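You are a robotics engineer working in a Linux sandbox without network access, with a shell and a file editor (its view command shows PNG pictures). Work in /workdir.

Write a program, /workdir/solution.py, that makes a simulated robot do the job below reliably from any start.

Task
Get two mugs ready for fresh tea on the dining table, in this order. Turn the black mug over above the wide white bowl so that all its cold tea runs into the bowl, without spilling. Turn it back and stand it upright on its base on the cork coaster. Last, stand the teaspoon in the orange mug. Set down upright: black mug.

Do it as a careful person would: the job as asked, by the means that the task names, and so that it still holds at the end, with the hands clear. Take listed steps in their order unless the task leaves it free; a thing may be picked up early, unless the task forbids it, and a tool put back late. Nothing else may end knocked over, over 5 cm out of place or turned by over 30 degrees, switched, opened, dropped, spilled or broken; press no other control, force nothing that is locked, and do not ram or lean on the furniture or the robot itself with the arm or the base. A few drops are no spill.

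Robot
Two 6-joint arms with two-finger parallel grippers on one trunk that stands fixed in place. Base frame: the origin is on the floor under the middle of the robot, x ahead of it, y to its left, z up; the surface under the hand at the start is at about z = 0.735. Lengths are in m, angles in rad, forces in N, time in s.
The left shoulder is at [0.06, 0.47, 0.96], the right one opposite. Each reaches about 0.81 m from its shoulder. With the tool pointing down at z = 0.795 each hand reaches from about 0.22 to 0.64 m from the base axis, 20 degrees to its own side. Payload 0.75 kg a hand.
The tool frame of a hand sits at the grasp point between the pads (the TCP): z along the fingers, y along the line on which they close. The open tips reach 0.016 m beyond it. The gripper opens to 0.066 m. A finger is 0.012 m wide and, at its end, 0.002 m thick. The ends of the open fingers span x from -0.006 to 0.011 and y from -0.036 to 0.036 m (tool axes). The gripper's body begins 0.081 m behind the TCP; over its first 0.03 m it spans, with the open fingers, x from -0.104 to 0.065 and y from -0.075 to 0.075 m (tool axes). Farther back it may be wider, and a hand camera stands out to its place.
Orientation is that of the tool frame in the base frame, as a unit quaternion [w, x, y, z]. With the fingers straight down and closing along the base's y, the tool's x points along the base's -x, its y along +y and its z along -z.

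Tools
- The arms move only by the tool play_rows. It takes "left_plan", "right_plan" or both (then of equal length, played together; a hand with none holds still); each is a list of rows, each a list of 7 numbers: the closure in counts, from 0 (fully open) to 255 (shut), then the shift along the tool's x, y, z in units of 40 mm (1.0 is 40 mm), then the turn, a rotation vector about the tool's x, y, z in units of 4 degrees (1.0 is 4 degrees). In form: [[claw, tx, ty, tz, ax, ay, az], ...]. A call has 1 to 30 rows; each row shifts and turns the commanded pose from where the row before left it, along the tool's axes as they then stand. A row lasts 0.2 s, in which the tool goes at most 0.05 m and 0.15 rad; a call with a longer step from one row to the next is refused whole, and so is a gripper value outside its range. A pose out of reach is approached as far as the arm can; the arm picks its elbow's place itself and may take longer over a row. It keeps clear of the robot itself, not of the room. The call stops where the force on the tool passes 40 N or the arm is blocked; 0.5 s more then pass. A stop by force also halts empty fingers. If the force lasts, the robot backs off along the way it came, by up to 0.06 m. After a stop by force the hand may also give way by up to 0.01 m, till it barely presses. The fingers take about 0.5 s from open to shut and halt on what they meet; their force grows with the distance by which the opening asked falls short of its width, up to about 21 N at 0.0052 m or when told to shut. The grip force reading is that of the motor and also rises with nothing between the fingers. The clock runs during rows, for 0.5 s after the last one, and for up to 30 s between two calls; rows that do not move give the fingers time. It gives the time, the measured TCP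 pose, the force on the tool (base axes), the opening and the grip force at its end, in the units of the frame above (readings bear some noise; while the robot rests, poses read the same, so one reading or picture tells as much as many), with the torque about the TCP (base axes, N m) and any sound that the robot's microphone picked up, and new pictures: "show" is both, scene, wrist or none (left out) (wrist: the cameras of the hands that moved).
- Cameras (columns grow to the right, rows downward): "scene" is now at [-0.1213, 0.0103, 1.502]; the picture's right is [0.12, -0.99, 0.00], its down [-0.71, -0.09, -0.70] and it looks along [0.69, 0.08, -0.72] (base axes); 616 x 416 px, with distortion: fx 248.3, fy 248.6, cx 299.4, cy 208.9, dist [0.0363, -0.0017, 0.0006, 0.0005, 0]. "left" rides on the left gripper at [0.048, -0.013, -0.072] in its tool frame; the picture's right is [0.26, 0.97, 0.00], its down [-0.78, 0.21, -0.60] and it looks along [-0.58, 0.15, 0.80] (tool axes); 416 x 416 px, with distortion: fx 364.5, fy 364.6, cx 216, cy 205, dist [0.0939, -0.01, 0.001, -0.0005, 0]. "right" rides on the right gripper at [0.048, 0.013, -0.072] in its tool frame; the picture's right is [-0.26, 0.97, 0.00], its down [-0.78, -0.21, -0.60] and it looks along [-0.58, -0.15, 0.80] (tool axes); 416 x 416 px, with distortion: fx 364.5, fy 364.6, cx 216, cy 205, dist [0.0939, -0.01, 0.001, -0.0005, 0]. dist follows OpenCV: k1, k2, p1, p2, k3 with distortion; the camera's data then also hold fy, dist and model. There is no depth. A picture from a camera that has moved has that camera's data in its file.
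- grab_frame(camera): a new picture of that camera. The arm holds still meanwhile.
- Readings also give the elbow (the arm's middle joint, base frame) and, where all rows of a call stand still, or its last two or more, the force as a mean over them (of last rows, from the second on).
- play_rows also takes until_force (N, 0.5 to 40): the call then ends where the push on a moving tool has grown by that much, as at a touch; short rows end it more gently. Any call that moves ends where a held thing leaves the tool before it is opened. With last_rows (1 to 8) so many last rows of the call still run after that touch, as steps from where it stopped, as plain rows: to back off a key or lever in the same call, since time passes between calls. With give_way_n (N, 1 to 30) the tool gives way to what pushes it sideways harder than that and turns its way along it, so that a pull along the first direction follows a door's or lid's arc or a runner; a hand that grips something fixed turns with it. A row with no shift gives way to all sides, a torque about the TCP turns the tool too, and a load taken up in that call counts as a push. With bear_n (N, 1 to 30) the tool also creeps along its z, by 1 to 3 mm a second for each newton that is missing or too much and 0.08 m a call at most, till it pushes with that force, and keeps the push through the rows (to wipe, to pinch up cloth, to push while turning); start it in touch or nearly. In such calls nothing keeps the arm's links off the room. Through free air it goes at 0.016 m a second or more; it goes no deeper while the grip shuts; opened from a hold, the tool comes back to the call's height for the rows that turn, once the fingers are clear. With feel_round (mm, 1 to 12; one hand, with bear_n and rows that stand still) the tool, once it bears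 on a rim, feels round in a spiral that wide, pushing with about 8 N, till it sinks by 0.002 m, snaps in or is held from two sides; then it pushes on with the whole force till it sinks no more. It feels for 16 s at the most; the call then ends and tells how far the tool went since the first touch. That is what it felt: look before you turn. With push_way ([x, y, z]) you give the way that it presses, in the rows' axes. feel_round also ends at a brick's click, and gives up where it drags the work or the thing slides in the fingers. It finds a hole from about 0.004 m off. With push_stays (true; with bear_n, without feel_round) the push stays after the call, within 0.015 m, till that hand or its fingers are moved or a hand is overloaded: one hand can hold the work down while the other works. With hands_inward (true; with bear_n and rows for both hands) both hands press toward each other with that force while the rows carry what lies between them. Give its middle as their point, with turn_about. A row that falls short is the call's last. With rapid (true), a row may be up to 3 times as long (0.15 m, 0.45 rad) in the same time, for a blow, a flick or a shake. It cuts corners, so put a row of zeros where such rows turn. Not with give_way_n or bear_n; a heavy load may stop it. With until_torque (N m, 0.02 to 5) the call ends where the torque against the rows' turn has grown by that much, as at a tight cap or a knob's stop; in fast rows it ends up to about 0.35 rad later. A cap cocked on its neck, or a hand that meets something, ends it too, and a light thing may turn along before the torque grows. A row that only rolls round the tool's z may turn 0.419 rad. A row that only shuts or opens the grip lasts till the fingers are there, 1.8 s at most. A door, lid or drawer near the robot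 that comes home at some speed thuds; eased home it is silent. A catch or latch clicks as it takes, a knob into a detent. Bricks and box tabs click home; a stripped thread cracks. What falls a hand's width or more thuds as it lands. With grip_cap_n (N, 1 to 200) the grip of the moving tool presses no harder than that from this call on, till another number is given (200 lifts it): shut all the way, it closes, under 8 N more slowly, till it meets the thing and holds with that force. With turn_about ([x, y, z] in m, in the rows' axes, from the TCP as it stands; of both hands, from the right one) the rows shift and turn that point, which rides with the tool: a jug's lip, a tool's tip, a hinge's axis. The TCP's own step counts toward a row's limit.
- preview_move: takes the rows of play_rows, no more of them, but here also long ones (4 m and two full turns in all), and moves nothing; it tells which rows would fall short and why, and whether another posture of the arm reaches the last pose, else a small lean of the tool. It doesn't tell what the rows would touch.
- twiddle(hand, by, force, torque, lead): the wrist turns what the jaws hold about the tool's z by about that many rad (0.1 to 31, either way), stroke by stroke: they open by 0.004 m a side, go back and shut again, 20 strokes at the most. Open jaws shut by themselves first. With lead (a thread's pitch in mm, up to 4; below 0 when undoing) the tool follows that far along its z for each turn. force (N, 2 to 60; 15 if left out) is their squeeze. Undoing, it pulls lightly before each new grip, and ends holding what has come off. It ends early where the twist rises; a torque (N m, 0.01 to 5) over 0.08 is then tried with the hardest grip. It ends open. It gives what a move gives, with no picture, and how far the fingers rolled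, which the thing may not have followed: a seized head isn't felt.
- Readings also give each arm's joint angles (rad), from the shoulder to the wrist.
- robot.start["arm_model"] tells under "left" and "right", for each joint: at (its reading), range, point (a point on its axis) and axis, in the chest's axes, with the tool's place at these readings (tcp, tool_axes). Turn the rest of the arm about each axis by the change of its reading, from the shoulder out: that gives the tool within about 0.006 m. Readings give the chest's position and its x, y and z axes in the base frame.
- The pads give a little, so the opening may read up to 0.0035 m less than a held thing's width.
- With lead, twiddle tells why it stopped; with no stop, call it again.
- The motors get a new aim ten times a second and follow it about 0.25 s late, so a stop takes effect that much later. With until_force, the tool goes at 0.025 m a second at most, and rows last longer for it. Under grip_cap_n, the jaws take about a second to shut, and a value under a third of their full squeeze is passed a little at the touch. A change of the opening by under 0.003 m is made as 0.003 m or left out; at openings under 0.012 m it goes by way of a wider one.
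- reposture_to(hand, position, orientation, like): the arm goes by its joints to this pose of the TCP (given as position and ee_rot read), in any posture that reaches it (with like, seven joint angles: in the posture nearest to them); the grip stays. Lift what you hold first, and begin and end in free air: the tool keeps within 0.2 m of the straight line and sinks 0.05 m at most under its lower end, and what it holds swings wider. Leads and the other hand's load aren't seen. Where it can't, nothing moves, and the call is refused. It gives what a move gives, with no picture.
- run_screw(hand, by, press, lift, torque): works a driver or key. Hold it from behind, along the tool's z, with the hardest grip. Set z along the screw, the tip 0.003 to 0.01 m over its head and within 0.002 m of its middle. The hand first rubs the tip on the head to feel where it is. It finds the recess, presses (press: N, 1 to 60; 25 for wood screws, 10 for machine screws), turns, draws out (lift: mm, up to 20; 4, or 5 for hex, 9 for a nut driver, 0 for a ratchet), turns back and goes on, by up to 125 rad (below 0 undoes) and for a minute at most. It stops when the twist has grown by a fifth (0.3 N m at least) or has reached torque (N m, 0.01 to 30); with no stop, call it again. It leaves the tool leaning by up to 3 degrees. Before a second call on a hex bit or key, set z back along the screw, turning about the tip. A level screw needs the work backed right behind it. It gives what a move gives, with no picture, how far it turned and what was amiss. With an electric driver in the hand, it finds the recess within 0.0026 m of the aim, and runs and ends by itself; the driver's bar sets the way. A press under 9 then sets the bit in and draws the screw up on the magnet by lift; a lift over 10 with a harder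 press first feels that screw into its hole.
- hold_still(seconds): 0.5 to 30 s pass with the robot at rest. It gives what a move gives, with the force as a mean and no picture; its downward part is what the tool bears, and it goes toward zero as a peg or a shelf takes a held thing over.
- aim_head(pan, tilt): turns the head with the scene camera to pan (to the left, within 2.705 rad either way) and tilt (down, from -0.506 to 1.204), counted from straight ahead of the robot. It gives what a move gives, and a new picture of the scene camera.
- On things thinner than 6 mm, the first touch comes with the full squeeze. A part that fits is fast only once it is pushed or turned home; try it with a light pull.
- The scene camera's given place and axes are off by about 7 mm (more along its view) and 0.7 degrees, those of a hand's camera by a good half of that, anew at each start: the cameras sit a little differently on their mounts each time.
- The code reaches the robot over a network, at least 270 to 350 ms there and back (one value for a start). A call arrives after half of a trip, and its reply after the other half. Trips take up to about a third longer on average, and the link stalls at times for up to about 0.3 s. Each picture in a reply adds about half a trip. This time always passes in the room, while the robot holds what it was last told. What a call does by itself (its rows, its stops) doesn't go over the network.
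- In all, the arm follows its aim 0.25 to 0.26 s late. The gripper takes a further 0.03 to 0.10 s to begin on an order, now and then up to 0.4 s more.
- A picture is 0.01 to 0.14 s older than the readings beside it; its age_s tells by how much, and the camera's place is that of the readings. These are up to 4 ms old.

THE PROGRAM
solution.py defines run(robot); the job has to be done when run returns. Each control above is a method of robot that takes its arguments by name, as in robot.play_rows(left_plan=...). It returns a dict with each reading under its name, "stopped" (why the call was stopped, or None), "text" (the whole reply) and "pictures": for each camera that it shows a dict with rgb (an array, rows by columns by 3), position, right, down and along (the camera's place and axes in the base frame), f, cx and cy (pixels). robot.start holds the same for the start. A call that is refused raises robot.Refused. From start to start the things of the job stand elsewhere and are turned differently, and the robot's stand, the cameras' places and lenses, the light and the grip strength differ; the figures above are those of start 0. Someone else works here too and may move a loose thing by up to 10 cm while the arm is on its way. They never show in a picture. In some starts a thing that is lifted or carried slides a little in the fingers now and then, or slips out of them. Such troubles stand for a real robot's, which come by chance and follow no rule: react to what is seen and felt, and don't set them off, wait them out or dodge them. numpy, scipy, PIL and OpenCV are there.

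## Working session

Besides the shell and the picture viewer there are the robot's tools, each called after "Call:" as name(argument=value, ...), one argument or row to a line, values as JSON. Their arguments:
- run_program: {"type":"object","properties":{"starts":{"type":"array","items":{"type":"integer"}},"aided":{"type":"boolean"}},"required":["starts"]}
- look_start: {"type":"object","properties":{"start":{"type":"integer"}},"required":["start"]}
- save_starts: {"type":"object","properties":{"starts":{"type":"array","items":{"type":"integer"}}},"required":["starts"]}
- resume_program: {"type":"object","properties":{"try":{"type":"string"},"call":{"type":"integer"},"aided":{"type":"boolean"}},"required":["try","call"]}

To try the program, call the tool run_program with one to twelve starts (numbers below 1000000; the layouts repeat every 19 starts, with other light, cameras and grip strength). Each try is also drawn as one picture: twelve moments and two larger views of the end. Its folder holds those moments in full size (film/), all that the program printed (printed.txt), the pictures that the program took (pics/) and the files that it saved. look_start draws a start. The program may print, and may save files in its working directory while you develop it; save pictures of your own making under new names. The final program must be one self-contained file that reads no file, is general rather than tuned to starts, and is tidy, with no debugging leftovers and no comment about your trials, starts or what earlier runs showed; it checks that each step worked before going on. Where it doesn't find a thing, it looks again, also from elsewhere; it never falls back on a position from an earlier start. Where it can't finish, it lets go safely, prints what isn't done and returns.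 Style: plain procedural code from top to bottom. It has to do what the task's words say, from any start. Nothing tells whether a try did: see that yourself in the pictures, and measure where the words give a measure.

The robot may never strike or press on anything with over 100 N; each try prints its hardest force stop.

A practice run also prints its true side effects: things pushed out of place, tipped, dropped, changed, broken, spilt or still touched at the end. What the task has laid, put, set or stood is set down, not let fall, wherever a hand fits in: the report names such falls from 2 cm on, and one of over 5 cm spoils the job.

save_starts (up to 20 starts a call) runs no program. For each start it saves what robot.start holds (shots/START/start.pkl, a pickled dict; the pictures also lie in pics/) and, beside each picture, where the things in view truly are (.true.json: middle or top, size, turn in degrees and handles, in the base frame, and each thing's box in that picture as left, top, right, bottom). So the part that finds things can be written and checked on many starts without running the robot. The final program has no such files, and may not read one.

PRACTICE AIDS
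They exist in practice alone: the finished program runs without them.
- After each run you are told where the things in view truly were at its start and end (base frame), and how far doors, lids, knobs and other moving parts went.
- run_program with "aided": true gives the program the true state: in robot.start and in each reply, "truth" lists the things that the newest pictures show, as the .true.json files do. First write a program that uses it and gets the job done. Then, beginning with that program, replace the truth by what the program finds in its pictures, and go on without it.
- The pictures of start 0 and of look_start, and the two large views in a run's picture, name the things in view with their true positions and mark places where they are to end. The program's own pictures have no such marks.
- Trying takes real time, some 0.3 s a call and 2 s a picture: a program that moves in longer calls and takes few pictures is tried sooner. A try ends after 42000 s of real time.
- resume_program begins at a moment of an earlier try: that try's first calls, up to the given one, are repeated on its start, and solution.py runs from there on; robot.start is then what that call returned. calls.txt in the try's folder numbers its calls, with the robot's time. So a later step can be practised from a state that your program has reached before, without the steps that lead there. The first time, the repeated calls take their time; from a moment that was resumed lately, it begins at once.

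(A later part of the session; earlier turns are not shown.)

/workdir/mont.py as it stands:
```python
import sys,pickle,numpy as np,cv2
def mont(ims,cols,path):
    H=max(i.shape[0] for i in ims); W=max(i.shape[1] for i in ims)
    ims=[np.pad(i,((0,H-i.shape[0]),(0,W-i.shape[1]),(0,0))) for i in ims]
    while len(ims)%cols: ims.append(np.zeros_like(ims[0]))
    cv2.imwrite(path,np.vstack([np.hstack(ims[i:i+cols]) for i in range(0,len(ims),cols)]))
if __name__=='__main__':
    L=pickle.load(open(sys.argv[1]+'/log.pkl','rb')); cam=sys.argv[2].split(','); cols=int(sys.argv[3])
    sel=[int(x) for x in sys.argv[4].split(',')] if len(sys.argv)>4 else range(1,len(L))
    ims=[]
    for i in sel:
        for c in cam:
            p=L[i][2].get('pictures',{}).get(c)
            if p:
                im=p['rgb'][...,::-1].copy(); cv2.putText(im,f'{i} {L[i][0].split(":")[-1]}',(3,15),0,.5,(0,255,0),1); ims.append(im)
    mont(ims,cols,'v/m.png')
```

Call:
run_program(
  starts=[4000,4001,4002,4003,4004,4005,4006,4007,4008,4009],
)

```text
start 4000: the program ran to its end; ended at 196 s after 102 calls; force stops 0; side effects: none; picture: runs/025_start4000/film.png
truly, at the start (base frame, m): coffee mug middle [0.327, 0.149, 0.781], turned -150.0 degrees; noodle bowl middle [0.537, -0.02, 0.773], turned 26.0 degrees; cork coaster middle [0.53, 0.204, 0.738], turned -59.0 degrees; teaspoon middle [0.298, -0.297, 0.74], turned -167.0 degrees; autumn mug middle [0.558, -0.231, 0.788], turned -72.0 degrees
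truly, at the end (base frame, m): coffee mug middle [0.531, 0.181, 0.787], turned -74.0 degrees; noodle bowl middle [0.537, -0.02, 0.773], turned 26.0 degrees; cork coaster middle [0.531, 0.203, 0.738], turned -59.0 degrees; teaspoon middle [0.553, -0.218, 0.797], turned 46.0 degrees; autumn mug middle [0.558, -0.231, 0.788], turned -72.0 degrees; plastic box lid middle [0.625, -0.425, 0.988], turned 130.0 degrees; plastic tub middle [0.445, -0.51, 0.805], turned 90.0 degrees; oilcloth clip middle [0.232, -0.38, 0.723], turned 90.0 degrees
The job is done.

start 4001: the program ran to its end; ended at 230 s after 121 calls; force stops 0; side effects: none; picture: runs/025_start4001/film.png
truly, at the start (base frame, m): coffee mug middle [0.399, 0.207, 0.781], turned -74.0 degrees; noodle bowl middle [0.412, 0.005, 0.773], turned 80.0 degrees; cork coaster middle [0.665, 0.261, 0.738], turned 25.0 degrees; teaspoon middle [0.395, -0.279, 0.74], turned 3.0 degrees; autumn mug middle [0.577, -0.236, 0.788], turned 24.0 degrees; plastic box lid middle [0.625, -0.425, 0.988], turned 130.0 degrees; oilcloth clip middle [0.232, -0.38, 0.723], turned 90.0 degrees
truly, at the end (base frame, m): coffee mug middle [0.679, 0.237, 0.787], turned -54.0 degrees; noodle bowl middle [0.412, 0.005, 0.773], turned 80.0 degrees; cork coaster middle [0.666, 0.262, 0.738], turned 25.0 degrees; teaspoon middle [0.575, -0.246, 0.802], turned 76.0 degrees; autumn mug middle [0.577, -0.236, 0.788], turned 24.0 degrees; plastic box lid middle [0.625, -0.425, 0.988], turned 130.0 degrees; plastic tub middle [0.445, -0.51, 0.805], turned 90.0 degrees; oilcloth clip middle [0.232, -0.38, 0.723], turned 90.0 degrees
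Trouble: the teaspoon is out of sight
The job is done.

start 4002: the program ran to its end; ended at 202 s after 100 calls; force stops 0; side effects: none; picture: runs/025_start4002/film.png
truly, at the start (base frame, m): coffee mug middle [0.357, 0.144, 0.781], turned -110.0 degrees; noodle bowl middle [0.551, -0.001, 0.773], turned -79.0 degrees; cork coaster middle [0.508, 0.393, 0.738], turned 173.0 degrees; teaspoon middle [0.318, -0.136, 0.74], turned 94.0 degrees; autumn mug middle [0.588, -0.239, 0.788], turned -130.0 degrees; oilcloth clip middle [0.232, -0.33, 0.723], turned 90.0 degrees; plastic box lid middle [0.625, -0.375, 0.988], turned 130.0 degrees
truly, at the end (base frame, m): coffee mug middle [0.515, 0.376, 0.787], turned -55.0 degrees; noodle bowl middle [0.551, -0.001, 0.773], turned -79.0 degrees; cork coaster middle [0.508, 0.393, 0.738], turned 173.0 degrees; teaspoon middle [0.614, -0.234, 0.803], turned 58.0 degrees; autumn mug middle [0.588, -0.239, 0.788], turned -130.0 degrees; plastic box lid middle [0.625, -0.375, 0.988], turned 130.0 degrees; plastic tub middle [0.445, -0.46, 0.805], turned 90.0 degrees; oilcloth clip middle [0.232, -0.33, 0.723], turned 90.0 degrees
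The job is done.

start 4003: the program ran to its end; ended at 204 s after 105 calls; force stops 0; side effects: none; picture: runs/025_start4003/film.png
truly, at the start (base frame, m): coffee mug middle [0.331, 0.179, 0.781], turned -34.0 degrees; noodle bowl middle [0.472, -0.022, 0.773], turned 15.0 degrees; cork coaster middle [0.625, 0.295, 0.738], turned -86.0 degrees; teaspoon middle [0.338, -0.287, 0.74], turned 67.0 degrees; autumn mug middle [0.566, -0.228, 0.788], turned -12.0 degrees
truly, at the end (base frame, m): coffee mug middle [0.607, 0.302, 0.787], turned 143.0 degrees; noodle bowl middle [0.472, -0.022, 0.773], turned 15.0 degrees; cork coaster middle [0.625, 0.294, 0.738], turned -85.0 degrees; teaspoon middle [0.563, -0.241, 0.806], turned 60.0 degrees; autumn mug middle [0.566, -0.228, 0.788], turned -12.0 degrees; plastic box lid middle [0.625, -0.425, 0.988], turned 130.0 degrees; plastic tub middle [0.445, -0.51, 0.805], turned 90.0 degrees; oilcloth clip middle [0.232, -0.38, 0.723], turned 90.0 degrees
The job is done.

start 4004: the program ran to its end; ended at 212 s after 109 calls; force stops 0; side effects: none; picture: runs/025_start4004/film.png
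truly, at the start (base frame, m): coffee mug middle [0.425, 0.186, 0.781], turned -148.0 degrees; noodle bowl middle [0.46, -0.028, 0.773], turned 167.0 degrees; cork coaster middle [0.626, 0.309, 0.738], turned 117.0 degrees; teaspoon middle [0.404, -0.244, 0.74], turned 153.0 degrees; autumn mug middle [0.625, -0.242, 0.788], turned 14.0 degrees; oilcloth clip middle [0.232, -0.38, 0.723], turned 90.0 degrees; plastic box lid middle [0.625, -0.425, 0.988], turned 130.0 degrees
truly, at the end (base frame, m): coffee mug middle [0.63, 0.289, 0.787], turned -58.0 degrees; noodle bowl middle [0.46, -0.028, 0.773], turned 167.0 degrees; cork coaster middle [0.626, 0.309, 0.738], turned 117.0 degrees; teaspoon middle [0.618, -0.255, 0.801], turned 53.0 degrees; autumn mug middle [0.625, -0.242, 0.788], turned 14.0 degrees; plastic box lid middle [0.625, -0.425, 0.988], turned 130.0 degrees; plastic tub middle [0.445, -0.51, 0.805], turned 90.0 degrees; oilcloth clip middle [0.232, -0.38, 0.723], turned 90.0 degrees
The job is done.

start 4005: the program ran to its end; ended at 419 s after 252 calls; force stops 0; side effects: mug tipped; mug was dropped, not set down; picture: runs/025_start4005/film.png
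truly, at the start (base frame, m): coffee mug middle [0.309, 0.138, 0.781], turned -139.0 degrees; noodle bowl middle [0.539, 0.043, 0.773], turned 159.0 degrees; cork coaster middle [0.489, 0.336, 0.738], turned -132.0 degrees; teaspoon middle [0.428, -0.268, 0.74], turned -95.0 degrees; autumn mug middle [0.631, -0.22, 0.788], turned 8.0 degrees; oilcloth clip middle [0.232, -0.38, 0.723], turned 90.0 degrees; plastic box lid middle [0.625, -0.425, 0.988], turned 130.0 degrees
truly, at the end (base frame, m): coffee mug middle [0.526, 0.034, 0.778], turned -138.0 degrees; noodle bowl middle [0.532, 0.045, 0.773], turned 165.0 degrees; cork coaster middle [0.489, 0.336, 0.738], turned -132.0 degrees; teaspoon middle [0.428, -0.268, 0.74], turned -95.0 degrees; autumn mug middle [0.631, -0.22, 0.788], turned 8.0 degrees; plastic tub middle [0.445, -0.51, 0.805], turned 90.0 degrees; plastic box lid middle [0.625, -0.425, 0.988], turned 130.0 degrees; oilcloth clip middle [0.232, -0.38, 0.723], turned 90.0 degrees
Trouble: the left arm was stopped (stopped in row 14 (left hand): the held thing left the tool; the commanded pose is now the measured one)
Trouble: the black mug was not found
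Trouble: the black mug was not found
Trouble: the black mug was not found
Trouble: the black mug was not found
Trouble: the black mug was not found
Trouble: the black mug was not found
Trouble: the black mug was not found
Not done: empty the black mug into the bowl; stand the black mug on the coaster; stand the teaspoon in the orange mug

start 4006: the program ran to its end; ended at 199 s after 107 calls; force stops 0; side effects: none; picture: runs/025_start4006/film.png
truly, at the start (base frame, m): coffee mug middle [0.327, 0.145, 0.781], turned 38.0 degrees; noodle bowl middle [0.537, -0.027, 0.773], turned -73.0 degrees; cork coaster middle [0.576, 0.194, 0.738], turned -93.0 degrees; teaspoon middle [0.357, -0.176, 0.74], turned 173.0 degrees; autumn mug middle [0.506, -0.233, 0.788], turned -85.0 degrees; oilcloth clip middle [0.232, -0.38, 0.723], turned 90.0 degrees; plastic box lid middle [0.625, -0.425, 0.988], turned 130.0 degrees
truly, at the end (base frame, m): coffee mug middle [0.569, 0.204, 0.787], turned 116.0 degrees; noodle bowl middle [0.537, -0.027, 0.773], turned -73.0 degrees; cork coaster middle [0.58, 0.191, 0.738], turned -93.0 degrees; teaspoon middle [0.513, -0.225, 0.801], turned 44.0 degrees; autumn mug middle [0.506, -0.233, 0.788], turned -85.0 degrees; plastic box lid middle [0.625, -0.425, 0.988], turned 130.0 degrees; plastic tub middle [0.445, -0.51, 0.805], turned 90.0 degrees; oilcloth clip middle [0.232, -0.38, 0.723], turned 90.0 degrees
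The job is done.

start 4007: the program ran to its end; ended at 253 s after 137 calls; force stops 0; side effects: none; picture: runs/025_start4007/film.png
truly, at the start (base frame, m): coffee mug middle [0.353, 0.243, 0.781], turned -151.0 degrees; noodle bowl middle [0.409, -0.025, 0.773], turned 160.0 degrees; cork coaster middle [0.631, 0.281, 0.738], turned -125.0 degrees; teaspoon middle [0.422, -0.216, 0.74], turned -137.0 degrees; autumn mug middle [0.629, -0.24, 0.788], turned 163.0 degrees; oilcloth clip middle [0.232, -0.38, 0.723], turned 90.0 degrees
truly, at the end (base frame, m): coffee mug middle [0.634, 0.262, 0.787], turned -63.0 degrees; noodle bowl middle [0.409, -0.025, 0.773], turned 160.0 degrees; cork coaster middle [0.632, 0.281, 0.738], turned -126.0 degrees; teaspoon middle [0.663, -0.253, 0.804], turned 69.0 degrees; autumn mug middle [0.629, -0.24, 0.788], turned 163.0 degrees; plastic box lid middle [0.625, -0.425, 0.988], turned 130.0 degrees; plastic tub middle [0.445, -0.51, 0.805], turned 90.0 degrees; oilcloth clip middle [0.232, -0.38, 0.723], turned 90.0 degrees
The job is done.

start 4008: the program ran to its end; ended at 215 s after 113 calls; force stops 0; side effects: none; picture: runs/025_start4008/film.png
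truly, at the start (base frame, m): coffee mug middle [0.354, 0.211, 0.781], turned -8.0 degrees; noodle bowl middle [0.417, 0.032, 0.773], turned 5.0 degrees; cork coaster middle [0.581, 0.352, 0.738], turned 115.0 degrees; teaspoon middle [0.389, -0.218, 0.74], turned -131.0 degrees; autumn mug middle [0.552, -0.182, 0.788], turned 166.0 degrees; plastic box lid middle [0.625, -0.375, 0.988], turned 130.0 degrees; oilcloth clip middle [0.232, -0.33, 0.723], turned 90.0 degrees; plastic tub middle [0.445, -0.46, 0.805], turned 90.0 degrees
truly, at the end (base frame, m): coffee mug middle [0.568, 0.358, 0.787], turned 132.0 degrees; noodle bowl middle [0.417, 0.032, 0.773], turned 5.0 degrees; cork coaster middle [0.585, 0.35, 0.738], turned 115.0 degrees; teaspoon middle [0.582, -0.194, 0.801], turned 65.0 degrees; autumn mug middle [0.552, -0.182, 0.788], turned 166.0 degrees; plastic tub middle [0.445, -0.46, 0.805], turned 90.0 degrees; plastic box lid middle [0.625, -0.375, 0.988], turned 130.0 degrees; oilcloth clip middle [0.232, -0.33, 0.723], turned 90.0 degrees
The job is done.

start 4009: the program ran to its end; ended at 193 s after 99 calls; force stops 0; side effects: none; picture: runs/025_start4009/film.png
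truly, at the start (base frame, m): coffee mug middle [0.44, 0.146, 0.781], turned -170.0 degrees; noodle bowl middle [0.419, -0.019, 0.773], turned -172.0 degrees; cork coaster middle [0.504, 0.291, 0.738], turned -117.0 degrees; teaspoon middle [0.355, -0.296, 0.74], turned -7.0 degrees; autumn mug middle [0.508, -0.197, 0.788], turned 16.0 degrees; plastic box lid middle [0.575, -0.425, 0.988], turned 130.0 degrees; plastic tub middle [0.395, -0.51, 0.805], turned 90.0 degrees
truly, at the end (base frame, m): coffee mug middle [0.487, 0.275, 0.787], turned -147.0 degrees; noodle bowl middle [0.419, -0.019, 0.773], turned -172.0 degrees; cork coaster middle [0.504, 0.291, 0.738], turned -117.0 degrees; teaspoon middle [0.499, -0.216, 0.803], turned 38.0 degrees; autumn mug middle [0.508, -0.197, 0.788], turned 17.0 degrees; plastic box lid middle [0.575, -0.425, 0.988], turned 130.0 degrees; plastic tub middle [0.395, -0.51, 0.805], turned 90.0 degrees
The job is done.
```

```bash
cd /workdir; sed -n 8,34p runs/025_start4005/calls.txt | tr '\n' ';'; echo; ls runs/025_start4005/pics/*.png | sed 's/.*\///' | tr '\n' ' ' | cut -c1-300; echo; ls runs/025_start4005/film; python - <<'E'
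import cv2,glob
from mont import mont
ims=[]
for d in sorted(glob.glob('runs/025*')):
    im=cv2.imread(d+'/film.png')[600:1000,20:620]; im=cv2.resize(im[90:290,130:480],None,fx=1.5,fy=1.5,interpolation=cv2.INTER_CUBIC); ims.append(im)
ims=[]
for d in sorted(glob.glob('runs/025*')):
    f=sorted(glob.glob(d+'/film/*'))[-1]; im=cv2.imread(f); print(f,im.shape)
    im=cv2.resize(im[120:290,190:440],None,fx=2,fy=2,interpolation=cv2.INTER_CUBIC); cv2.putText(im,d[-4:],(3,20),0,.7,(0,255,0),2); ims.append(im)
mont(ims,3,'v/m.png')
E
```

```text
8 20.8 s play_rows;9 21.9 s play_rows;10 22.2 s grab_frame;11 22.9 s grab_frame;12 24.7 s play_rows;13 26.6 s play_rows;14 28.2 s play_rows;15 30.1 s play_rows;16 32.7 s play_rows;17 34.9 s play_rows;18 37.4 s play_rows;19 38.4 s play_rows;20 38.7 s grab_frame;21 39.4 s grab_frame;22 42.4 s play_rows;23 42.7 s grab_frame;24 43.2 s grab_frame;25 45.8 s play_rows;26 52.0 s play_rows;27 55.9 s play_rows;28 58.2 s hold_still;29 59.3 s play_rows;30 61.0 s play_rows;31 62.2 s play_rows;32 63.6 s play_rows;33 65.1 s play_rows;34 70.5 s play_rows;
000_left.png 000_right.png 000_scene.png 002_right.png 005_scene.png 008_left.png 009_scene.png 012_left.png 013_scene.png 024_right.png 025_scene.png 027_right.png 028_scene.png 044_scene.png 047_scene.png 048_scene.png 049_scene.png 051_left.png 054_left.png 056_left.png 059_left.png 063_right.png

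00_0s.png
01_28s.png
02_73s.png
03_100s.png
04_140s.png
05_178s.png
06_230s.png
07_280s.png
08_324s.png
09_346s.png
10_376s.png
11_419s.png
runs/025_start4000/film/11_196s.png (400, 640, 3)
runs/025_start4001/film/11_230s.png (400, 640, 3)
runs/025_start4002/film/11_202s.png (400, 640, 3)
runs/025_start4003/film/11_204s.png (400, 640, 3)
runs/025_start4004/film/11_212s.png (400, 640, 3)
runs/025_start4005/film/11_419s.png (400, 640, 3)
runs/025_start4006/film/11_199s.png (400, 640, 3)
runs/025_start4007/film/11_253s.png (400, 640, 3)
runs/025_start4008/film/11_215s.png (400, 640, 3)
runs/025_start4009/film/11_193s.png (400, 640, 3)
```

View /workdir/v/m.png

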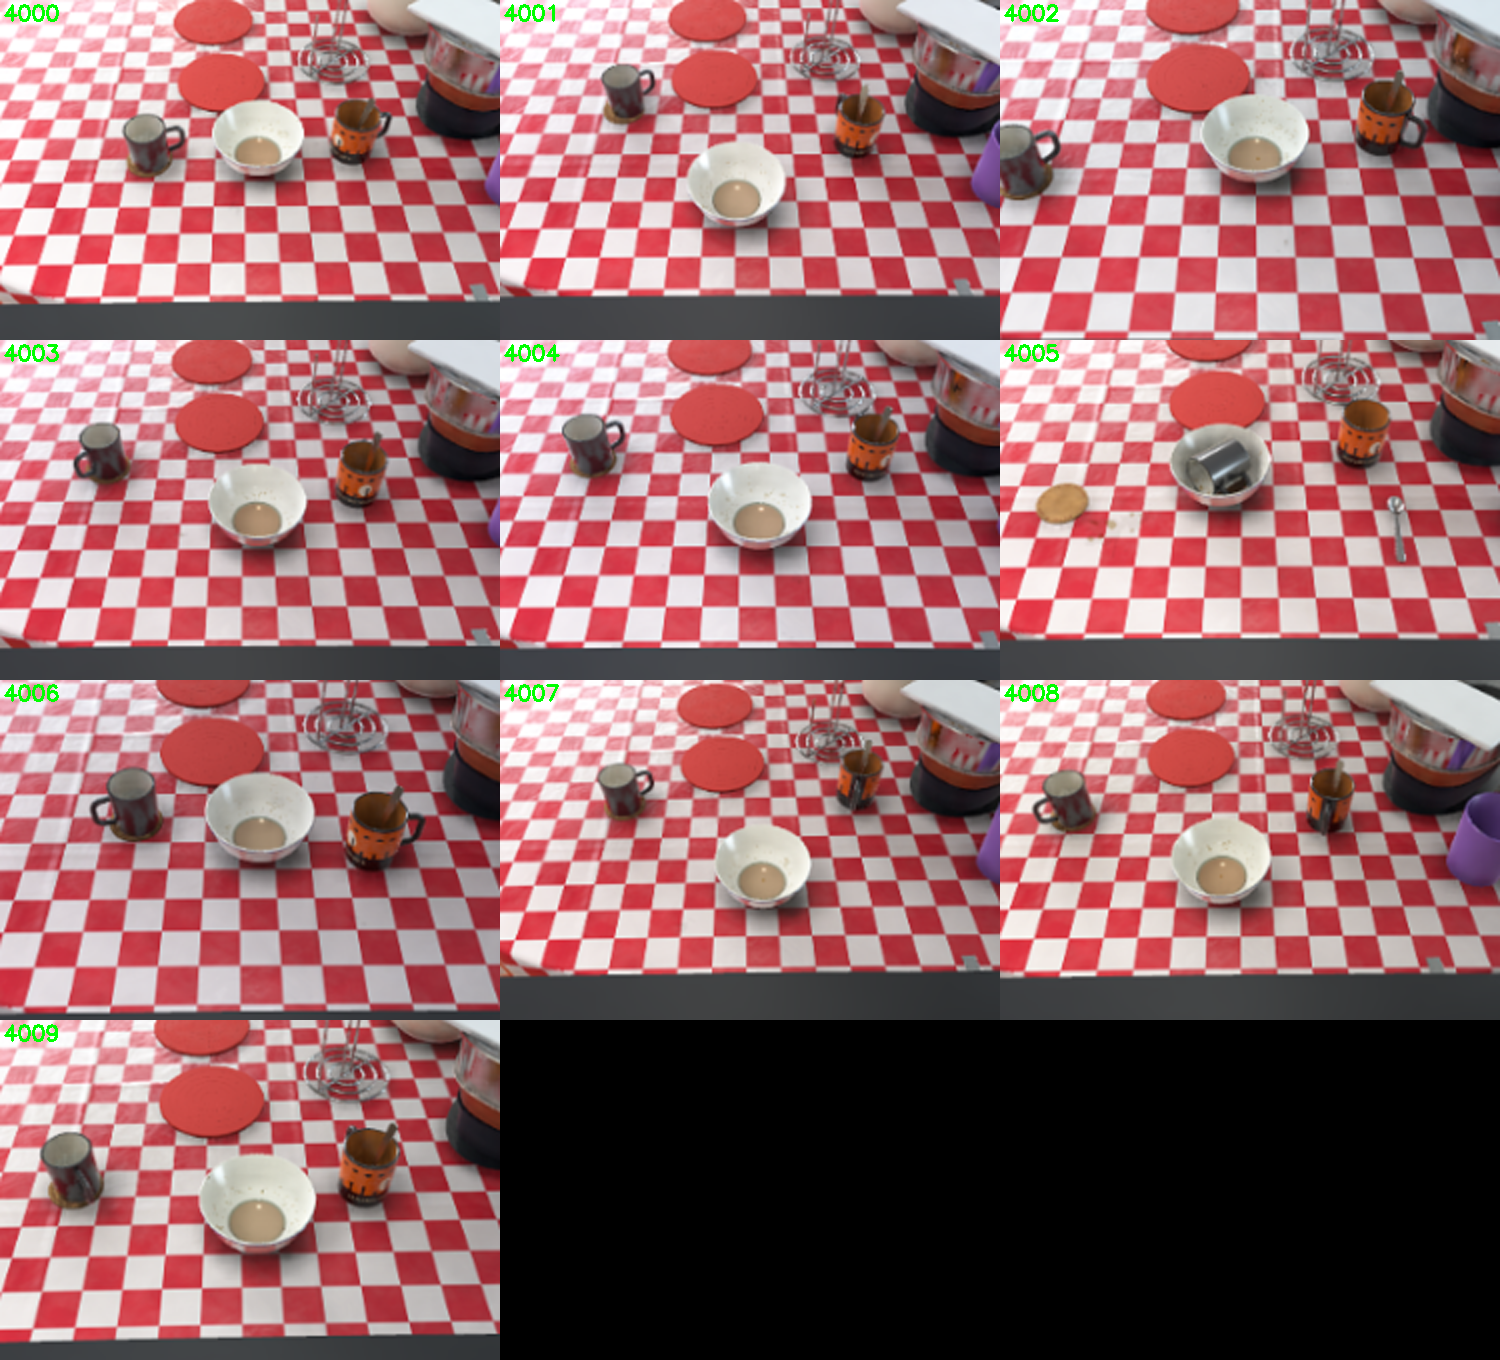

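```bash
cd /workdir; cat > solution.py <<'E'
import numpy as np
from scipy.spatial.transform import Rotation
def run(robot):
    np.set_printoptions(precision=1,suppress=True)
    r=robot.hold_still(seconds=.5); g=robot.grab_frame(camera='right'); robot.grab_frame(camera='left')
    t=g['truth']; t={x['name']:x for x in (t['things'] if isinstance(t,dict) else t)}.get('coffee mug')
    w,x,y,z=r['left_ee_rot']; R=Rotation.from_quat([x,y,z,w]).as_matrix(); p=np.array(r['left_position'])
    print('w',r['left_grip_width'],r['left_grasp_force'],'p',p*1e3)
    if t: print('centre',R.T@(t['centre']-p)*1e3,'handle',R.T@(t['handles'][0]-p)*1e3,t['tilt'],t['foot_top_z'])
E
```

```text
(no output)
```

Call:
resume_program(
  try="025_start4005",
  call=19,
  aided=true,
)

```text
start 4005: the program ran to its end; ended at 41 s after 3 calls; force stops 0; side effects: mug is still touched; picture: runs/026_start4005/film.png
truly, at the start (base frame, m): coffee mug middle [0.309, 0.138, 0.781], turned -139.0 degrees; noodle bowl middle [0.539, 0.043, 0.773], turned 159.0 degrees; cork coaster middle [0.489, 0.336, 0.738], turned -132.0 degrees; teaspoon middle [0.428, -0.268, 0.74], turned -95.0 degrees; autumn mug middle [0.631, -0.22, 0.788], turned 8.0 degrees; oilcloth clip middle [0.232, -0.38, 0.723], turned 90.0 degrees; plastic box lid middle [0.625, -0.425, 0.988], turned 130.0 degrees
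truly, at the end (base frame, m): coffee mug middle [0.495, 0.052, 0.872], turned -90.0 degrees; noodle bowl middle [0.539, 0.043, 0.773], turned 159.0 degrees; cork coaster middle [0.489, 0.336, 0.738], turned -132.0 degrees; teaspoon middle [0.428, -0.268, 0.74], turned -95.0 degrees; autumn mug middle [0.631, -0.22, 0.788], turned 8.0 degrees; oilcloth clip middle [0.232, -0.38, 0.723], turned 90.0 degrees; round trivet middle [0.772, 0.061, 0.739], turned 90.0 degrees; plastic tub middle [0.445, -0.51, 0.805], turned 90.0 degrees; plastic box lid middle [0.625, -0.425, 0.988], turned 130.0 degrees
w 0.0034 32.6 p [516.8  85.  942.8]
centre [-12.8  34.7  72.2] handle [28.3 57.3 92.2] 10 [0.815, 0.93]
```

Call:
resume_program(
  try="025_start4005",
  call=25,
  aided=true,
)

```text
start 4005: the program ran to its end; ended at 49 s after 3 calls; force stops 0; side effects: mug was dropped, not set down; picture: runs/027_start4005/film.png
truly, at the start (base frame, m): coffee mug middle [0.309, 0.138, 0.781], turned -139.0 degrees; noodle bowl middle [0.539, 0.043, 0.773], turned 159.0 degrees; cork coaster middle [0.489, 0.336, 0.738], turned -132.0 degrees; teaspoon middle [0.428, -0.268, 0.74], turned -95.0 degrees; autumn mug middle [0.631, -0.22, 0.788], turned 8.0 degrees; oilcloth clip middle [0.232, -0.38, 0.723], turned 90.0 degrees; plastic box lid middle [0.625, -0.425, 0.988], turned 130.0 degrees
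truly, at the end (base frame, m): coffee mug middle [0.536, 0.029, 0.786], turned -104.0 degrees; noodle bowl middle [0.539, 0.041, 0.773], turned 161.0 degrees; cork coaster middle [0.489, 0.336, 0.738], turned -132.0 degrees; teaspoon middle [0.428, -0.268, 0.74], turned -95.0 degrees; autumn mug middle [0.631, -0.22, 0.788], turned 8.0 degrees; round trivet middle [0.772, 0.061, 0.739], turned 90.0 degrees; oilcloth clip middle [0.232, -0.38, 0.723], turned 90.0 degrees; plastic tub middle [0.445, -0.51, 0.805], turned 90.0 degrees; plastic box lid middle [0.625, -0.425, 0.988], turned 130.0 degrees; paper towel stand middle [0.848, -0.215, 0.887], turned 130.0 degrees
w 0.0 25.4 p [559.1  25.4 960.4]
centre [-33.4 142.7  97.4] handle [  8.3 127.4 124.6] 0 [0.74, 0.832]
```

Call:
resume_program(
  try="025_start4005",
  call=26,
  aided=true,
)

```text
start 4005: the program ran to its end; ended at 55 s after 3 calls; force stops 0; side effects: mug was dropped, not set down; picture: runs/028_start4005/film.png
truly, at the start (base frame, m): coffee mug middle [0.309, 0.138, 0.781], turned -139.0 degrees; noodle bowl middle [0.539, 0.043, 0.773], turned 159.0 degrees; cork coaster middle [0.489, 0.336, 0.738], turned -132.0 degrees; teaspoon middle [0.428, -0.268, 0.74], turned -95.0 degrees; autumn mug middle [0.631, -0.22, 0.788], turned 8.0 degrees; oilcloth clip middle [0.232, -0.38, 0.723], turned 90.0 degrees; plastic box lid middle [0.625, -0.425, 0.988], turned 130.0 degrees
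truly, at the end (base frame, m): coffee mug middle [0.536, 0.029, 0.786], turned -104.0 degrees; noodle bowl middle [0.539, 0.041, 0.773], turned 161.0 degrees; cork coaster middle [0.489, 0.336, 0.738], turned -132.0 degrees; teaspoon middle [0.428, -0.268, 0.74], turned -95.0 degrees; autumn mug middle [0.631, -0.22, 0.788], turned 8.0 degrees; round trivet middle [0.772, 0.061, 0.739], turned 90.0 degrees; oilcloth clip middle [0.232, -0.38, 0.723], turned 90.0 degrees; plastic tub middle [0.445, -0.51, 0.805], turned 90.0 degrees; plastic box lid middle [0.625, -0.425, 0.988], turned 130.0 degrees; paper towel stand middle [0.848, -0.215, 0.887], turned 130.0 degrees
w 0.0 25.8 p [549.3  18.2 935. ]
centre [ 26.  144.9  28.5] handle [ 56.2 123.6  65.2] 0 [0.74, 0.832]
```

Call:
resume_program(
  try="025_start4005",
  call=27,
  aided=true,
)

```text
start 4005: the program ran to its end; ended at 61 s after 3 calls; force stops 0; side effects: mug was dropped, not set down; picture: runs/029_start4005/film.png
truly, at the start (base frame, m): coffee mug middle [0.309, 0.138, 0.781], turned -139.0 degrees; noodle bowl middle [0.539, 0.043, 0.773], turned 159.0 degrees; cork coaster middle [0.489, 0.336, 0.738], turned -132.0 degrees; teaspoon middle [0.428, -0.268, 0.74], turned -95.0 degrees; autumn mug middle [0.631, -0.22, 0.788], turned 8.0 degrees; oilcloth clip middle [0.232, -0.38, 0.723], turned 90.0 degrees; plastic box lid middle [0.625, -0.425, 0.988], turned 130.0 degrees
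truly, at the end (base frame, m): coffee mug middle [0.536, 0.029, 0.786], turned -104.0 degrees; noodle bowl middle [0.539, 0.041, 0.773], turned 161.0 degrees; cork coaster middle [0.489, 0.336, 0.738], turned -132.0 degrees; teaspoon middle [0.428, -0.268, 0.74], turned -95.0 degrees; autumn mug middle [0.631, -0.22, 0.788], turned 8.0 degrees; oilcloth clip middle [0.232, -0.38, 0.723], turned 90.0 degrees; round trivet middle [0.772, 0.061, 0.739], turned 90.0 degrees; plastic tub middle [0.445, -0.51, 0.805], turned 90.0 degrees; plastic box lid middle [0.625, -0.425, 0.988], turned 130.0 degrees; paper towel stand middle [0.848, -0.215, 0.887], turned 130.0 degrees
w 0.0 25.8 p [516.5  34.9 933. ]
centre [ 75.4 127.8  -2.4] handle [100.3 107.3  38.3] 0 [0.74, 0.832]
```

```bash
cd /workdir; cp final_v2.py solution.py; ls runs | tail -5
```

```text
025_start4009
026_start4005
027_start4005
028_start4005
029_start4005
```

```bash
cd /workdir; cat mk.sh; wc -l src/*.py solution.py; cmp solution.py final_v2.py && echo same; cat src/a.py
```

```text
mkdev() { cat src/{a,b,c,d,e}.py src/dev.py > solution.py; }
mkfinal() { cat src/{a,b,c,d,e}.py > solution.py; }
   357 src/a.py
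   256 src/b.py
   204 src/c.py
    43 src/collect.py
   319 src/d.py
    25 src/dev.py
   202 src/e.py
    23 src/faultA.py
    13 src/faultB.py
  1338 solution.py
  2780 total
same
"""Empty the black mug into the bowl, stand it on the coaster, stand the teaspoon in the orange mug.

The squares of the tablecloth serve as a calibration target: every picture is aligned to them, and
the hand cameras' true places give the offsets of the arms' joint readings. The left hand pinches
the black mug by its rim; the right hand takes the teaspoon by the end of its handle. While one
hand works, the other one watches with its camera.
"""
import cv2
import numpy as np
from scipy import ndimage
from scipy.optimize import least_squares
from scipy.spatial.transform import Rotation

rad = np.radians

# The things on the table (m): radius and height of the round ones, and half the length of the teaspoon.
TABLE = 0.735
SQUARE = 0.06
SIZE = {"black mug": (0.039, 0.092), "orange mug": (0.043, 0.105), "bowl": (0.088, 0.076), "coaster": (0.047, 0.006),
        "tub": (0.062, 0.14)}
SPOON_HALF = 0.069
WORK_AREA = (0.22, 0.78, -0.6, 0.54)

# The arms: shoulder, sense of the rolling joints, links, joint ranges and the play that friction leaves.
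HANDS = ("left", "right")
OTHER = {"left": "right", "right": "left"}
SHOULDER = {"left": np.array([0.06, 0.47, 0.96]), "right": np.array([0.06, -0.47, 0.96])}
SENSE = {"left": -1, "right": 1}
UPPER_ARM, FOREARM, HAND, CRANK = 0.3059, 0.3, 0.1997, 0.1974
LOWEST = np.array([-3.054, -1.815, 0.035, -3.054, -1.8326, -3.054])
HIGHEST = np.array([3.054, 1.2217, 3.1067, 3.054, 2.199, 3.054])
PLAY = rad([0.15, 1.15, 0.5, 0.45, 0.45, 0.45])
EASY_REACH = 0.54
FINGERTIP = np.array([0.0025, 0.0, 0.016])
UP = np.array([0.0, 0.0, 1.0])
NOTHING = np.zeros((0, 4))

# What the program knows so far; run() fills it.
S = {}


# ---------------------------------------------------------------- geometry of the arms

def rot_y(angle):
    c, s = np.cos(angle), np.sin(angle)
    return np.array([[c, 0, s], [0, 1, 0], [-s, 0, c]])


def rot_z(angle):
    c, s = np.cos(angle), np.sin(angle)
    return np.array([[c, -s, 0], [s, c, 0], [0, 0, 1]])


def to_vector(R):
    return Rotation.from_matrix(R).as_rotvec()


def to_matrix(vector):
    return Rotation.from_rotvec(vector).as_matrix()


def wrap(angle):
    return (angle + np.pi) % (2 * np.pi) - np.pi


def heading(angle):
    return np.array([np.cos(angle), np.sin(angle), 0.0])


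def tool_axes(azimuth, pitch, roll=0.0):
    """The tool points along azimuth and pitch below level; with a roll of pi its camera is on top."""
    return rot_z(azimuth) @ rot_y(np.pi / 2 + pitch) @ rot_z(roll)


def arm_points(hand, q):
    """Elbow, wrist and tool axes at the joint angles q."""
    s = SENSE[hand]
    turn = rot_z(s * q[0])
    elbow = SHOULDER[hand] + turn @ rot_y(q[1] + CRANK)[:, 2] * UPPER_ARM
    fore = turn @ rot_y(q[1] + q[2])
    return elbow, elbow + fore[:, 2] * FOREARM, fore @ rot_z(s * q[3]) @ rot_y(q[4]) @ rot_z(s * q[5])


def forward(hand, q):
    _, wrist, R = arm_points(hand, q)
    return wrist + R[:, 2] * HAND, R


def inverse(hand, p, R):
    """Joint angles for a pose, with the wrist bent forward. Beyond reach, the arm is stretched toward it."""
    s = SENSE[hand]
    w = p - R[:, 2] * HAND - SHOULDER[hand]
    azimuth, slope = np.arctan2(w[1], w[0]), np.arctan2(np.hypot(w[0], w[1]), w[2])
    d = np.clip(np.linalg.norm(w), 0.05, UPPER_ARM + FOREARM - 0.004)
    upper = slope - np.arccos((UPPER_ARM ** 2 + d * d - FOREARM ** 2) / (2 * UPPER_ARM * d))
    fore = slope + np.arccos((FOREARM ** 2 + d * d - UPPER_ARM ** 2) / (2 * FOREARM * d))
    M = (rot_z(azimuth) @ rot_y(fore)).T @ R
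    return np.array([s * azimuth, upper - CRANK, fore - upper + CRANK, s * np.arctan2(M[1, 2], M[0, 2]),
                     np.arccos(np.clip(M[2, 2], -1, 1)), s * np.arctan2(M[2, 1], -M[2, 0])])


def hand_balls(width):
    """Spheres (x, y, z, radius in the tool frame) that cover the fingers (the first eight) and the gripper."""
    fingers = [[0.0025, s * (width / 2 + y), z, r] for y, z, r in
               ((0.001, 0.011, 0.007), (0.006, -0.004, 0.011), (0.013, -0.026, 0.017), (0.02, -0.055, 0.023)) for s in (-1, 1)]
    rail = [[0, y, -0.098, 0.026] for y in (-0.05, -0.017, 0.017, 0.05)]
    cameras = [[0.045, 0, -0.088, 0.028], [-0.055, 0, -0.105, 0.022], [-0.088, 0, -0.105, 0.028]]
    return np.array(fingers + rail + cameras + [[0, 0, z, 0.04] for z in (-0.135, -0.17, -0.2)])


def placed(balls, p, R):
    return np.c_[p + balls[:, :3] @ R.T, balls[:, 3]]


def call(control, **arguments):
    S["reply"] = {**S["reply"], "pictures": {}, **getattr(S["robot"], control)(**arguments)}


def joints(hand):
    """The joint angles as they truly are: the readings with their offsets."""
    return np.delete(np.array(S["reply"][hand + "_joint angles"]), 2) + S[hand]["offset"]


def pose(hand):
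    p, R = forward(hand, joints(hand))
    return p + S[hand]["shift"], R


def joints_for(hand, p, R):
    return inverse(hand, p - S[hand]["shift"], R)


def read_pose(hand):
    w, x, y, z = S["reply"][hand + "_ee_rot"]
    return np.array(S["reply"][hand + "_position"]), Rotation.from_quat([x, y, z, w]).as_matrix()


def opening(hand):
    return S["reply"][hand + "_grip_width"]


# ---------------------------------------------------------------- cameras and their calibration

def camera_of(picture):
    return dict(picture, position=np.array(picture["position"]),
                axes=np.stack([picture["right"], picture["down"], picture["along"]], 1))


def project(cam, points):
    """Pixel (column, row) of points in space."""
    c = (points - cam["position"]) @ cam["axes"]
    depth = np.maximum(c[..., 2], 1e-3)
    x, y = c[..., 0] / depth, c[..., 1] / depth
    k1, k2, p1, p2, _ = cam["dist"]
    r2 = np.minimum(x * x + y * y, 4)
    gain = 1 + k1 * r2 + k2 * r2 * r2
    return np.stack([cam["cx"] - 0.5 + cam["f"] * (x * gain + 2 * p1 * x * y + p2 * (r2 + 2 * x * x)),
                     cam["cy"] - 0.5 + cam["fy"] * (y * gain + p1 * (r2 + 2 * y * y) + 2 * p2 * x * y)], -1)


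def sample(cam, image, points):
    """The values of an image at a 2-D array of points in space; zero outside the picture."""
    uv = np.clip(project(cam, points), -9, 2000).astype(np.float32)
    return cv2.remap(image, uv[..., 0], uv[..., 1], cv2.INTER_LINEAR)


def plane(area, z, step):
    x, y = np.meshgrid(np.arange(area[0], area[1], step), np.arange(area[2], area[3], step), indexing="ij")
    return np.stack([x, y, np.full_like(x, z)], -1)


def cloth_corners(cam):
    """Rays to the corners of the cloth's squares, and which of the two diagonals is white at each."""
    step, area = 0.002, (0.05, 1.05, -0.7, 0.7)
    points = plane(area, TABLE, step)
    rgb = sample(cam, cam["rgb"].astype(np.float32), points)
    rays = points - cam["position"]
    usable = (rgb[..., 0] > 45) & (-rays[..., 2] > 0.33 * np.linalg.norm(rays, axis=-1))
    pale = cv2.blur((rgb[..., 1] + rgb[..., 2] + 10) / (2 * rgb[..., 0] + 10), (5, 5))
    a, b, c, d = [np.roll(pale, shift, (0, 1)) for shift in ((4, 4), (-4, -4), (4, -4), (-4, 4))]
    first, second = np.minimum(a, b) - np.maximum(c, d), np.minimum(c, d) - np.maximum(a, b)
    score = np.maximum(first, second) - 0.5 * np.maximum(abs(a - b), abs(c - d))
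    score = cv2.GaussianBlur(score * cv2.erode(usable.astype(np.uint8), np.ones((13, 13))), (0, 0), 1)
    i, j = np.nonzero((score > 0.1) & (score == cv2.dilate(score, np.ones((15, 15)))))
    if len(i) == 0:
        return np.zeros((0, 3)), np.zeros(0)
    rough = np.stack([j, i], 1).astype(np.float32)
    fine = cv2.cornerSubPix(cv2.GaussianBlur(rgb[..., 1], (0, 0), 0.8), rough[:, None].copy(), (5, 5), (-1, -1), (3, 30, 0.01))[:, 0]
    keep = np.linalg.norm(fine - rough, axis=1) < 2.5
    rays = np.c_[area[0] + fine[:, 1] * step, area[2] + fine[:, 0] * step, np.full(len(i), TABLE)] - cam["position"]
    return (rays / np.linalg.norm(rays, axis=1, keepdims=True))[keep], np.where(first[i, j] > second[i, j], 1, -1)[keep]


def align_to_cloth(cam, span):
    """The camera, turned (by up to span degrees) and shifted so that it sees the squares where they are, or None."""
    rays, signs = cloth_corners(cam)
    if len(rays) < 6:
        return None
    steps = rad(np.arange(-span, span + 0.1))
    turns = np.stack(np.meshgrid(steps, steps, steps), -1).reshape(-1, 3)
    turned = np.einsum("nij,kj->nki", to_matrix(turns), rays)
    slopes = turned[..., :2] / -turned[..., 2:]
    diagonals = np.stack([slopes[..., 0] + slopes[..., 1], slopes[..., 0] - slopes[..., 1]])
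    lifts = np.linspace(-0.016, 0.016, 5)
    waves = np.array([(signs * np.exp(1j * np.pi * diagonals * (cam["position"][2] + lift - TABLE) / SQUARE)).sum(-1) for lift in lifts])
    i, k = np.unravel_index(abs(waves).sum(1).argmax(), (len(lifts), len(turns)))
    u, v = np.angle(waves[i, :, k]) * SQUARE / np.pi
    corner = cam["position"][:2] + np.array([u + v, u - v]) / 2
    origin = S.setdefault("origin", corner)
    e = origin - corner
    u, v = wrap(np.array([e[0] + e[1], e[0] - e[1]]) * np.pi / SQUARE) * SQUARE / np.pi
    x = np.r_[turns[k], (u + v) / 2, (u - v) / 2, lifts[i]]
    for tolerance in (0.012, 0.006, 0.004):
        d, c = rays @ to_matrix(x[:3]).T, cam["position"] + x[3:]
        hits = c[:2] + d[:, :2] * (TABLE - c[2]) / d[:, 2:] - origin
        cells = np.round(hits / SQUARE)
        good = (np.linalg.norm(hits - cells * SQUARE, axis=1) < tolerance) & ((cells.sum(1) % 2 == 0) == (signs > 0))
        if good.sum() < max(6, 0.6 * len(rays)):
            return None
        corners = np.c_[origin + cells[good] * SQUARE, np.full(good.sum(), TABLE)]

        def misfit(x):
            d = corners - cam["position"] - x[3:]
            d /= np.linalg.norm(d, axis=1, keepdims=True)
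            return np.r_[(d - rays[good] @ to_matrix(x[:3]).T).ravel() * cam["f"], x[3:] / 0.05]

        x = least_squares(misfit, x, loss="soft_l1", f_scale=0.3).x
    return dict(cam, position=cam["position"] + x[3:], axes=to_matrix(x[:3]) @ cam["axes"], corners=good.sum())


def fit_mount(hand):
    """Find where the hand's camera sits, from the outline of the open fingers in its pictures."""
    arm = S[hand]
    points, normals = [], []
    for s in (-1, 1):
        for back in np.linspace(0.003, 0.03, 8):
            points += [[-0.0031 - 0.182 * back, s * 0.0336, 0.016 - back],
                       [0.0084 + 0.145 * back, s * (0.032 + 0.667 * back), 0.016 - back]]
            normals += [[-1, 0, 0.182], [0, s, 0.667]]
        points += [[x, s * 0.0328, 0.016] for x in np.linspace(-0.001, 0.0064, 4)]
        normals += [[0, 0, 1]] * 4
    points, normals = np.array(points), np.array(normals)
    image = cv2.GaussianBlur(np.log(arm["brightest"] + 25), (0, 0), 1)
    best = np.zeros(3)
    for step, count, gap in ((0.002, 9, 0.002), (0.0007, 3, 0.0008), (0.0002, 4, 0.0005)):
        steps = np.arange(-count, count + 1) * step
        shifts = best + np.stack(np.meshgrid(steps, steps, steps), -1).reshape(-1, 3)
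        outside, inside = [sample(arm["camera"], image, points + s * gap * normals - shifts[:, None]) for s in (1, -1)]
        best = shifts[np.clip((outside - inside) * (inside > 3), -0.3, 0.8).mean(1).argmax()]
    arm["mount"] = arm["camera"]["position"] + best


def fit_arm(hand):
    """Find the joints' offsets and the shift of the base that explain where the hand's camera was seen to be."""
    arm = S[hand]
    spread = np.r_[rad([1, 0.4, 0.4, 4, 3, 4]), 0.012, 0.012, 0.003, rad([0.4, 0.4, 0.4])]

    def misfit(x):
        errors = [x / spread]
        for q, cam in arm["sightings"]:
            p, R = forward(hand, q + x[:6])
            seen = cam["axes"] @ arm["camera"]["axes"].T
            weight = min(1, np.sqrt(cam["corners"] / 20))
            errors.append(weight * (p + x[6:9] + seen @ arm["mount"] - cam["position"]) / 0.001)
            errors.append(weight * (to_vector(R.T @ seen) - x[9:]) / rad(0.25))
        return np.concatenate(errors)

    x = least_squares(misfit, np.r_[arm["offset"], arm["shift"], 0, 0, 0], x_scale=spread, loss="soft_l1", f_scale=2).x
    arm["offset"], arm["shift"] = x[:6], x[6:9]


def arm_balls(hand):
    """Spheres that cover an arm and its gripper."""
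    elbow, wrist, _ = arm_points(hand, joints(hand))
    links = [np.r_[end + t * (elbow - end), 0.04] for end in (SHOULDER[hand], wrist) for t in np.linspace(0, 1, 8)]
    return np.r_[placed(hand_balls(opening(hand)), *pose(hand)), links]


def clear_of(cam, balls):
    """An image that is 0 where one of the spheres shows, and 1 elsewhere."""
    clear = np.ones(cam["rgb"].shape[:2], np.float32)
    for ball in balls:
        depth = (ball[:3] - cam["position"]) @ cam["axes"][:, 2]
        column, row = project(cam, ball[:3])
        if depth > 0.02 and max(abs(column), abs(row)) < 2000:
            cv2.circle(clear, (round(column), round(row)), round(cam["f"] * ball[3] / depth), 0, -1)
    return clear


def make_view(cam, balls):
    """A picture's colours in terms that hold in any light, without the robot (given as spheres) and what it holds."""
    clear = clear_of(cam, balls)
    seen = clear * clear_of(cam, np.concatenate([placed(S[hand]["load"], *pose(hand)) for hand in HANDS]))
    rgb = cam["rgb"].astype(np.float32)
    points = plane(WORK_AREA, TABLE, 0.01)
    colours = sample(cam, rgb * seen[..., None], points)[whiteness(points) > 0.99]
    colours = colours[colours[:, 1] > 0.5 * np.percentile(colours[:, 1], 99.5)]
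    rgb = rgb / (np.median(colours, 0) if len(colours) > 10 else np.percentile(rgb, 85, (0, 1)) + 1)
    r, g, b = rgb.transpose(2, 0, 1)
    features = np.dstack([np.log(np.clip(r, 0.2, 1.5)), (r - g) / (r + 0.1), (g - b) / (r + 0.1), np.ones_like(r)])
    return dict(cam, clear=clear, features=(features * seen[..., None]).astype(np.float32))


def whiteness(points):
    """How white the bare cloth is at points of the table: 1 on a white square, 0 on a red one."""
    wave = np.clip(np.sin(np.pi * (points[..., :2] - S["origin"]) / SQUARE) * SQUARE / np.pi / 0.003, -1, 1)
    return 0.5 + 0.5 * wave[..., 0] * wave[..., 1]


def picture_of(name):
    """The newest picture of a camera: the one in the last reply, or else a new one."""
    if name not in S["reply"].get("pictures", {}):
        call("grab_frame", camera=name)
    return camera_of(S["reply"]["pictures"][name])


def scene_view():
    cam = picture_of("scene")
    return make_view(align_to_cloth(cam, 3) or cam, np.r_[arm_balls("left"), arm_balls("right")])


def wrist_view(hand):
    """The hand camera's view. With open fingers, it also improves the calibration of that arm."""
    arm = S[hand]
    cam = picture_of(hand)
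    is_open = opening(hand) > 0.0645
    if is_open:
        arm["brightest"] = np.maximum(arm["brightest"], cam["rgb"][..., 0].astype(np.float32))
        fit_mount(hand)
    p, R = pose(hand)
    cam = dict(cam, position=p + R @ arm["mount"], axes=R @ arm["camera"]["axes"])
    aligned = align_to_cloth(cam, 3 if len(arm["sightings"]) > 1 else 8) if is_open else None
    if aligned:
        q = joints(hand) - arm["offset"]
        arm["sightings"] = [old for old in arm["sightings"] if abs(old[0] - q).max() > 0.01] + [(q, aligned)]
        fit_arm(hand)
        cam = aligned
        R = cam["axes"] @ arm["camera"]["axes"].T
        p = cam["position"] - R @ arm["mount"]
    return make_view(cam, np.r_[placed(hand_balls(opening(hand))[:8], p, R), arm_balls(OTHER[hand])])


def both_views(hand):
    return [wrist_view(hand), scene_view()]


def begin(robot):
    S.clear()
    S.update(robot=robot, reply=robot.start, things={}, tried=[])
    for hand in HANDS:
        p, R = read_pose(hand)
        cam = camera_of(robot.start["pictures"][hand])
        cam.update(position=R.T @ (cam["position"] - p), axes=R.T @ cam["axes"])
        S[hand] = dict(camera=cam, mount=cam["position"], brightest=np.float32(0), sightings=[], offset=np.zeros(6),
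                       shift=np.zeros(3), aim=(p, R), claw=0, sag=np.zeros(6), lean=np.zeros(6), load=NOTHING)
```

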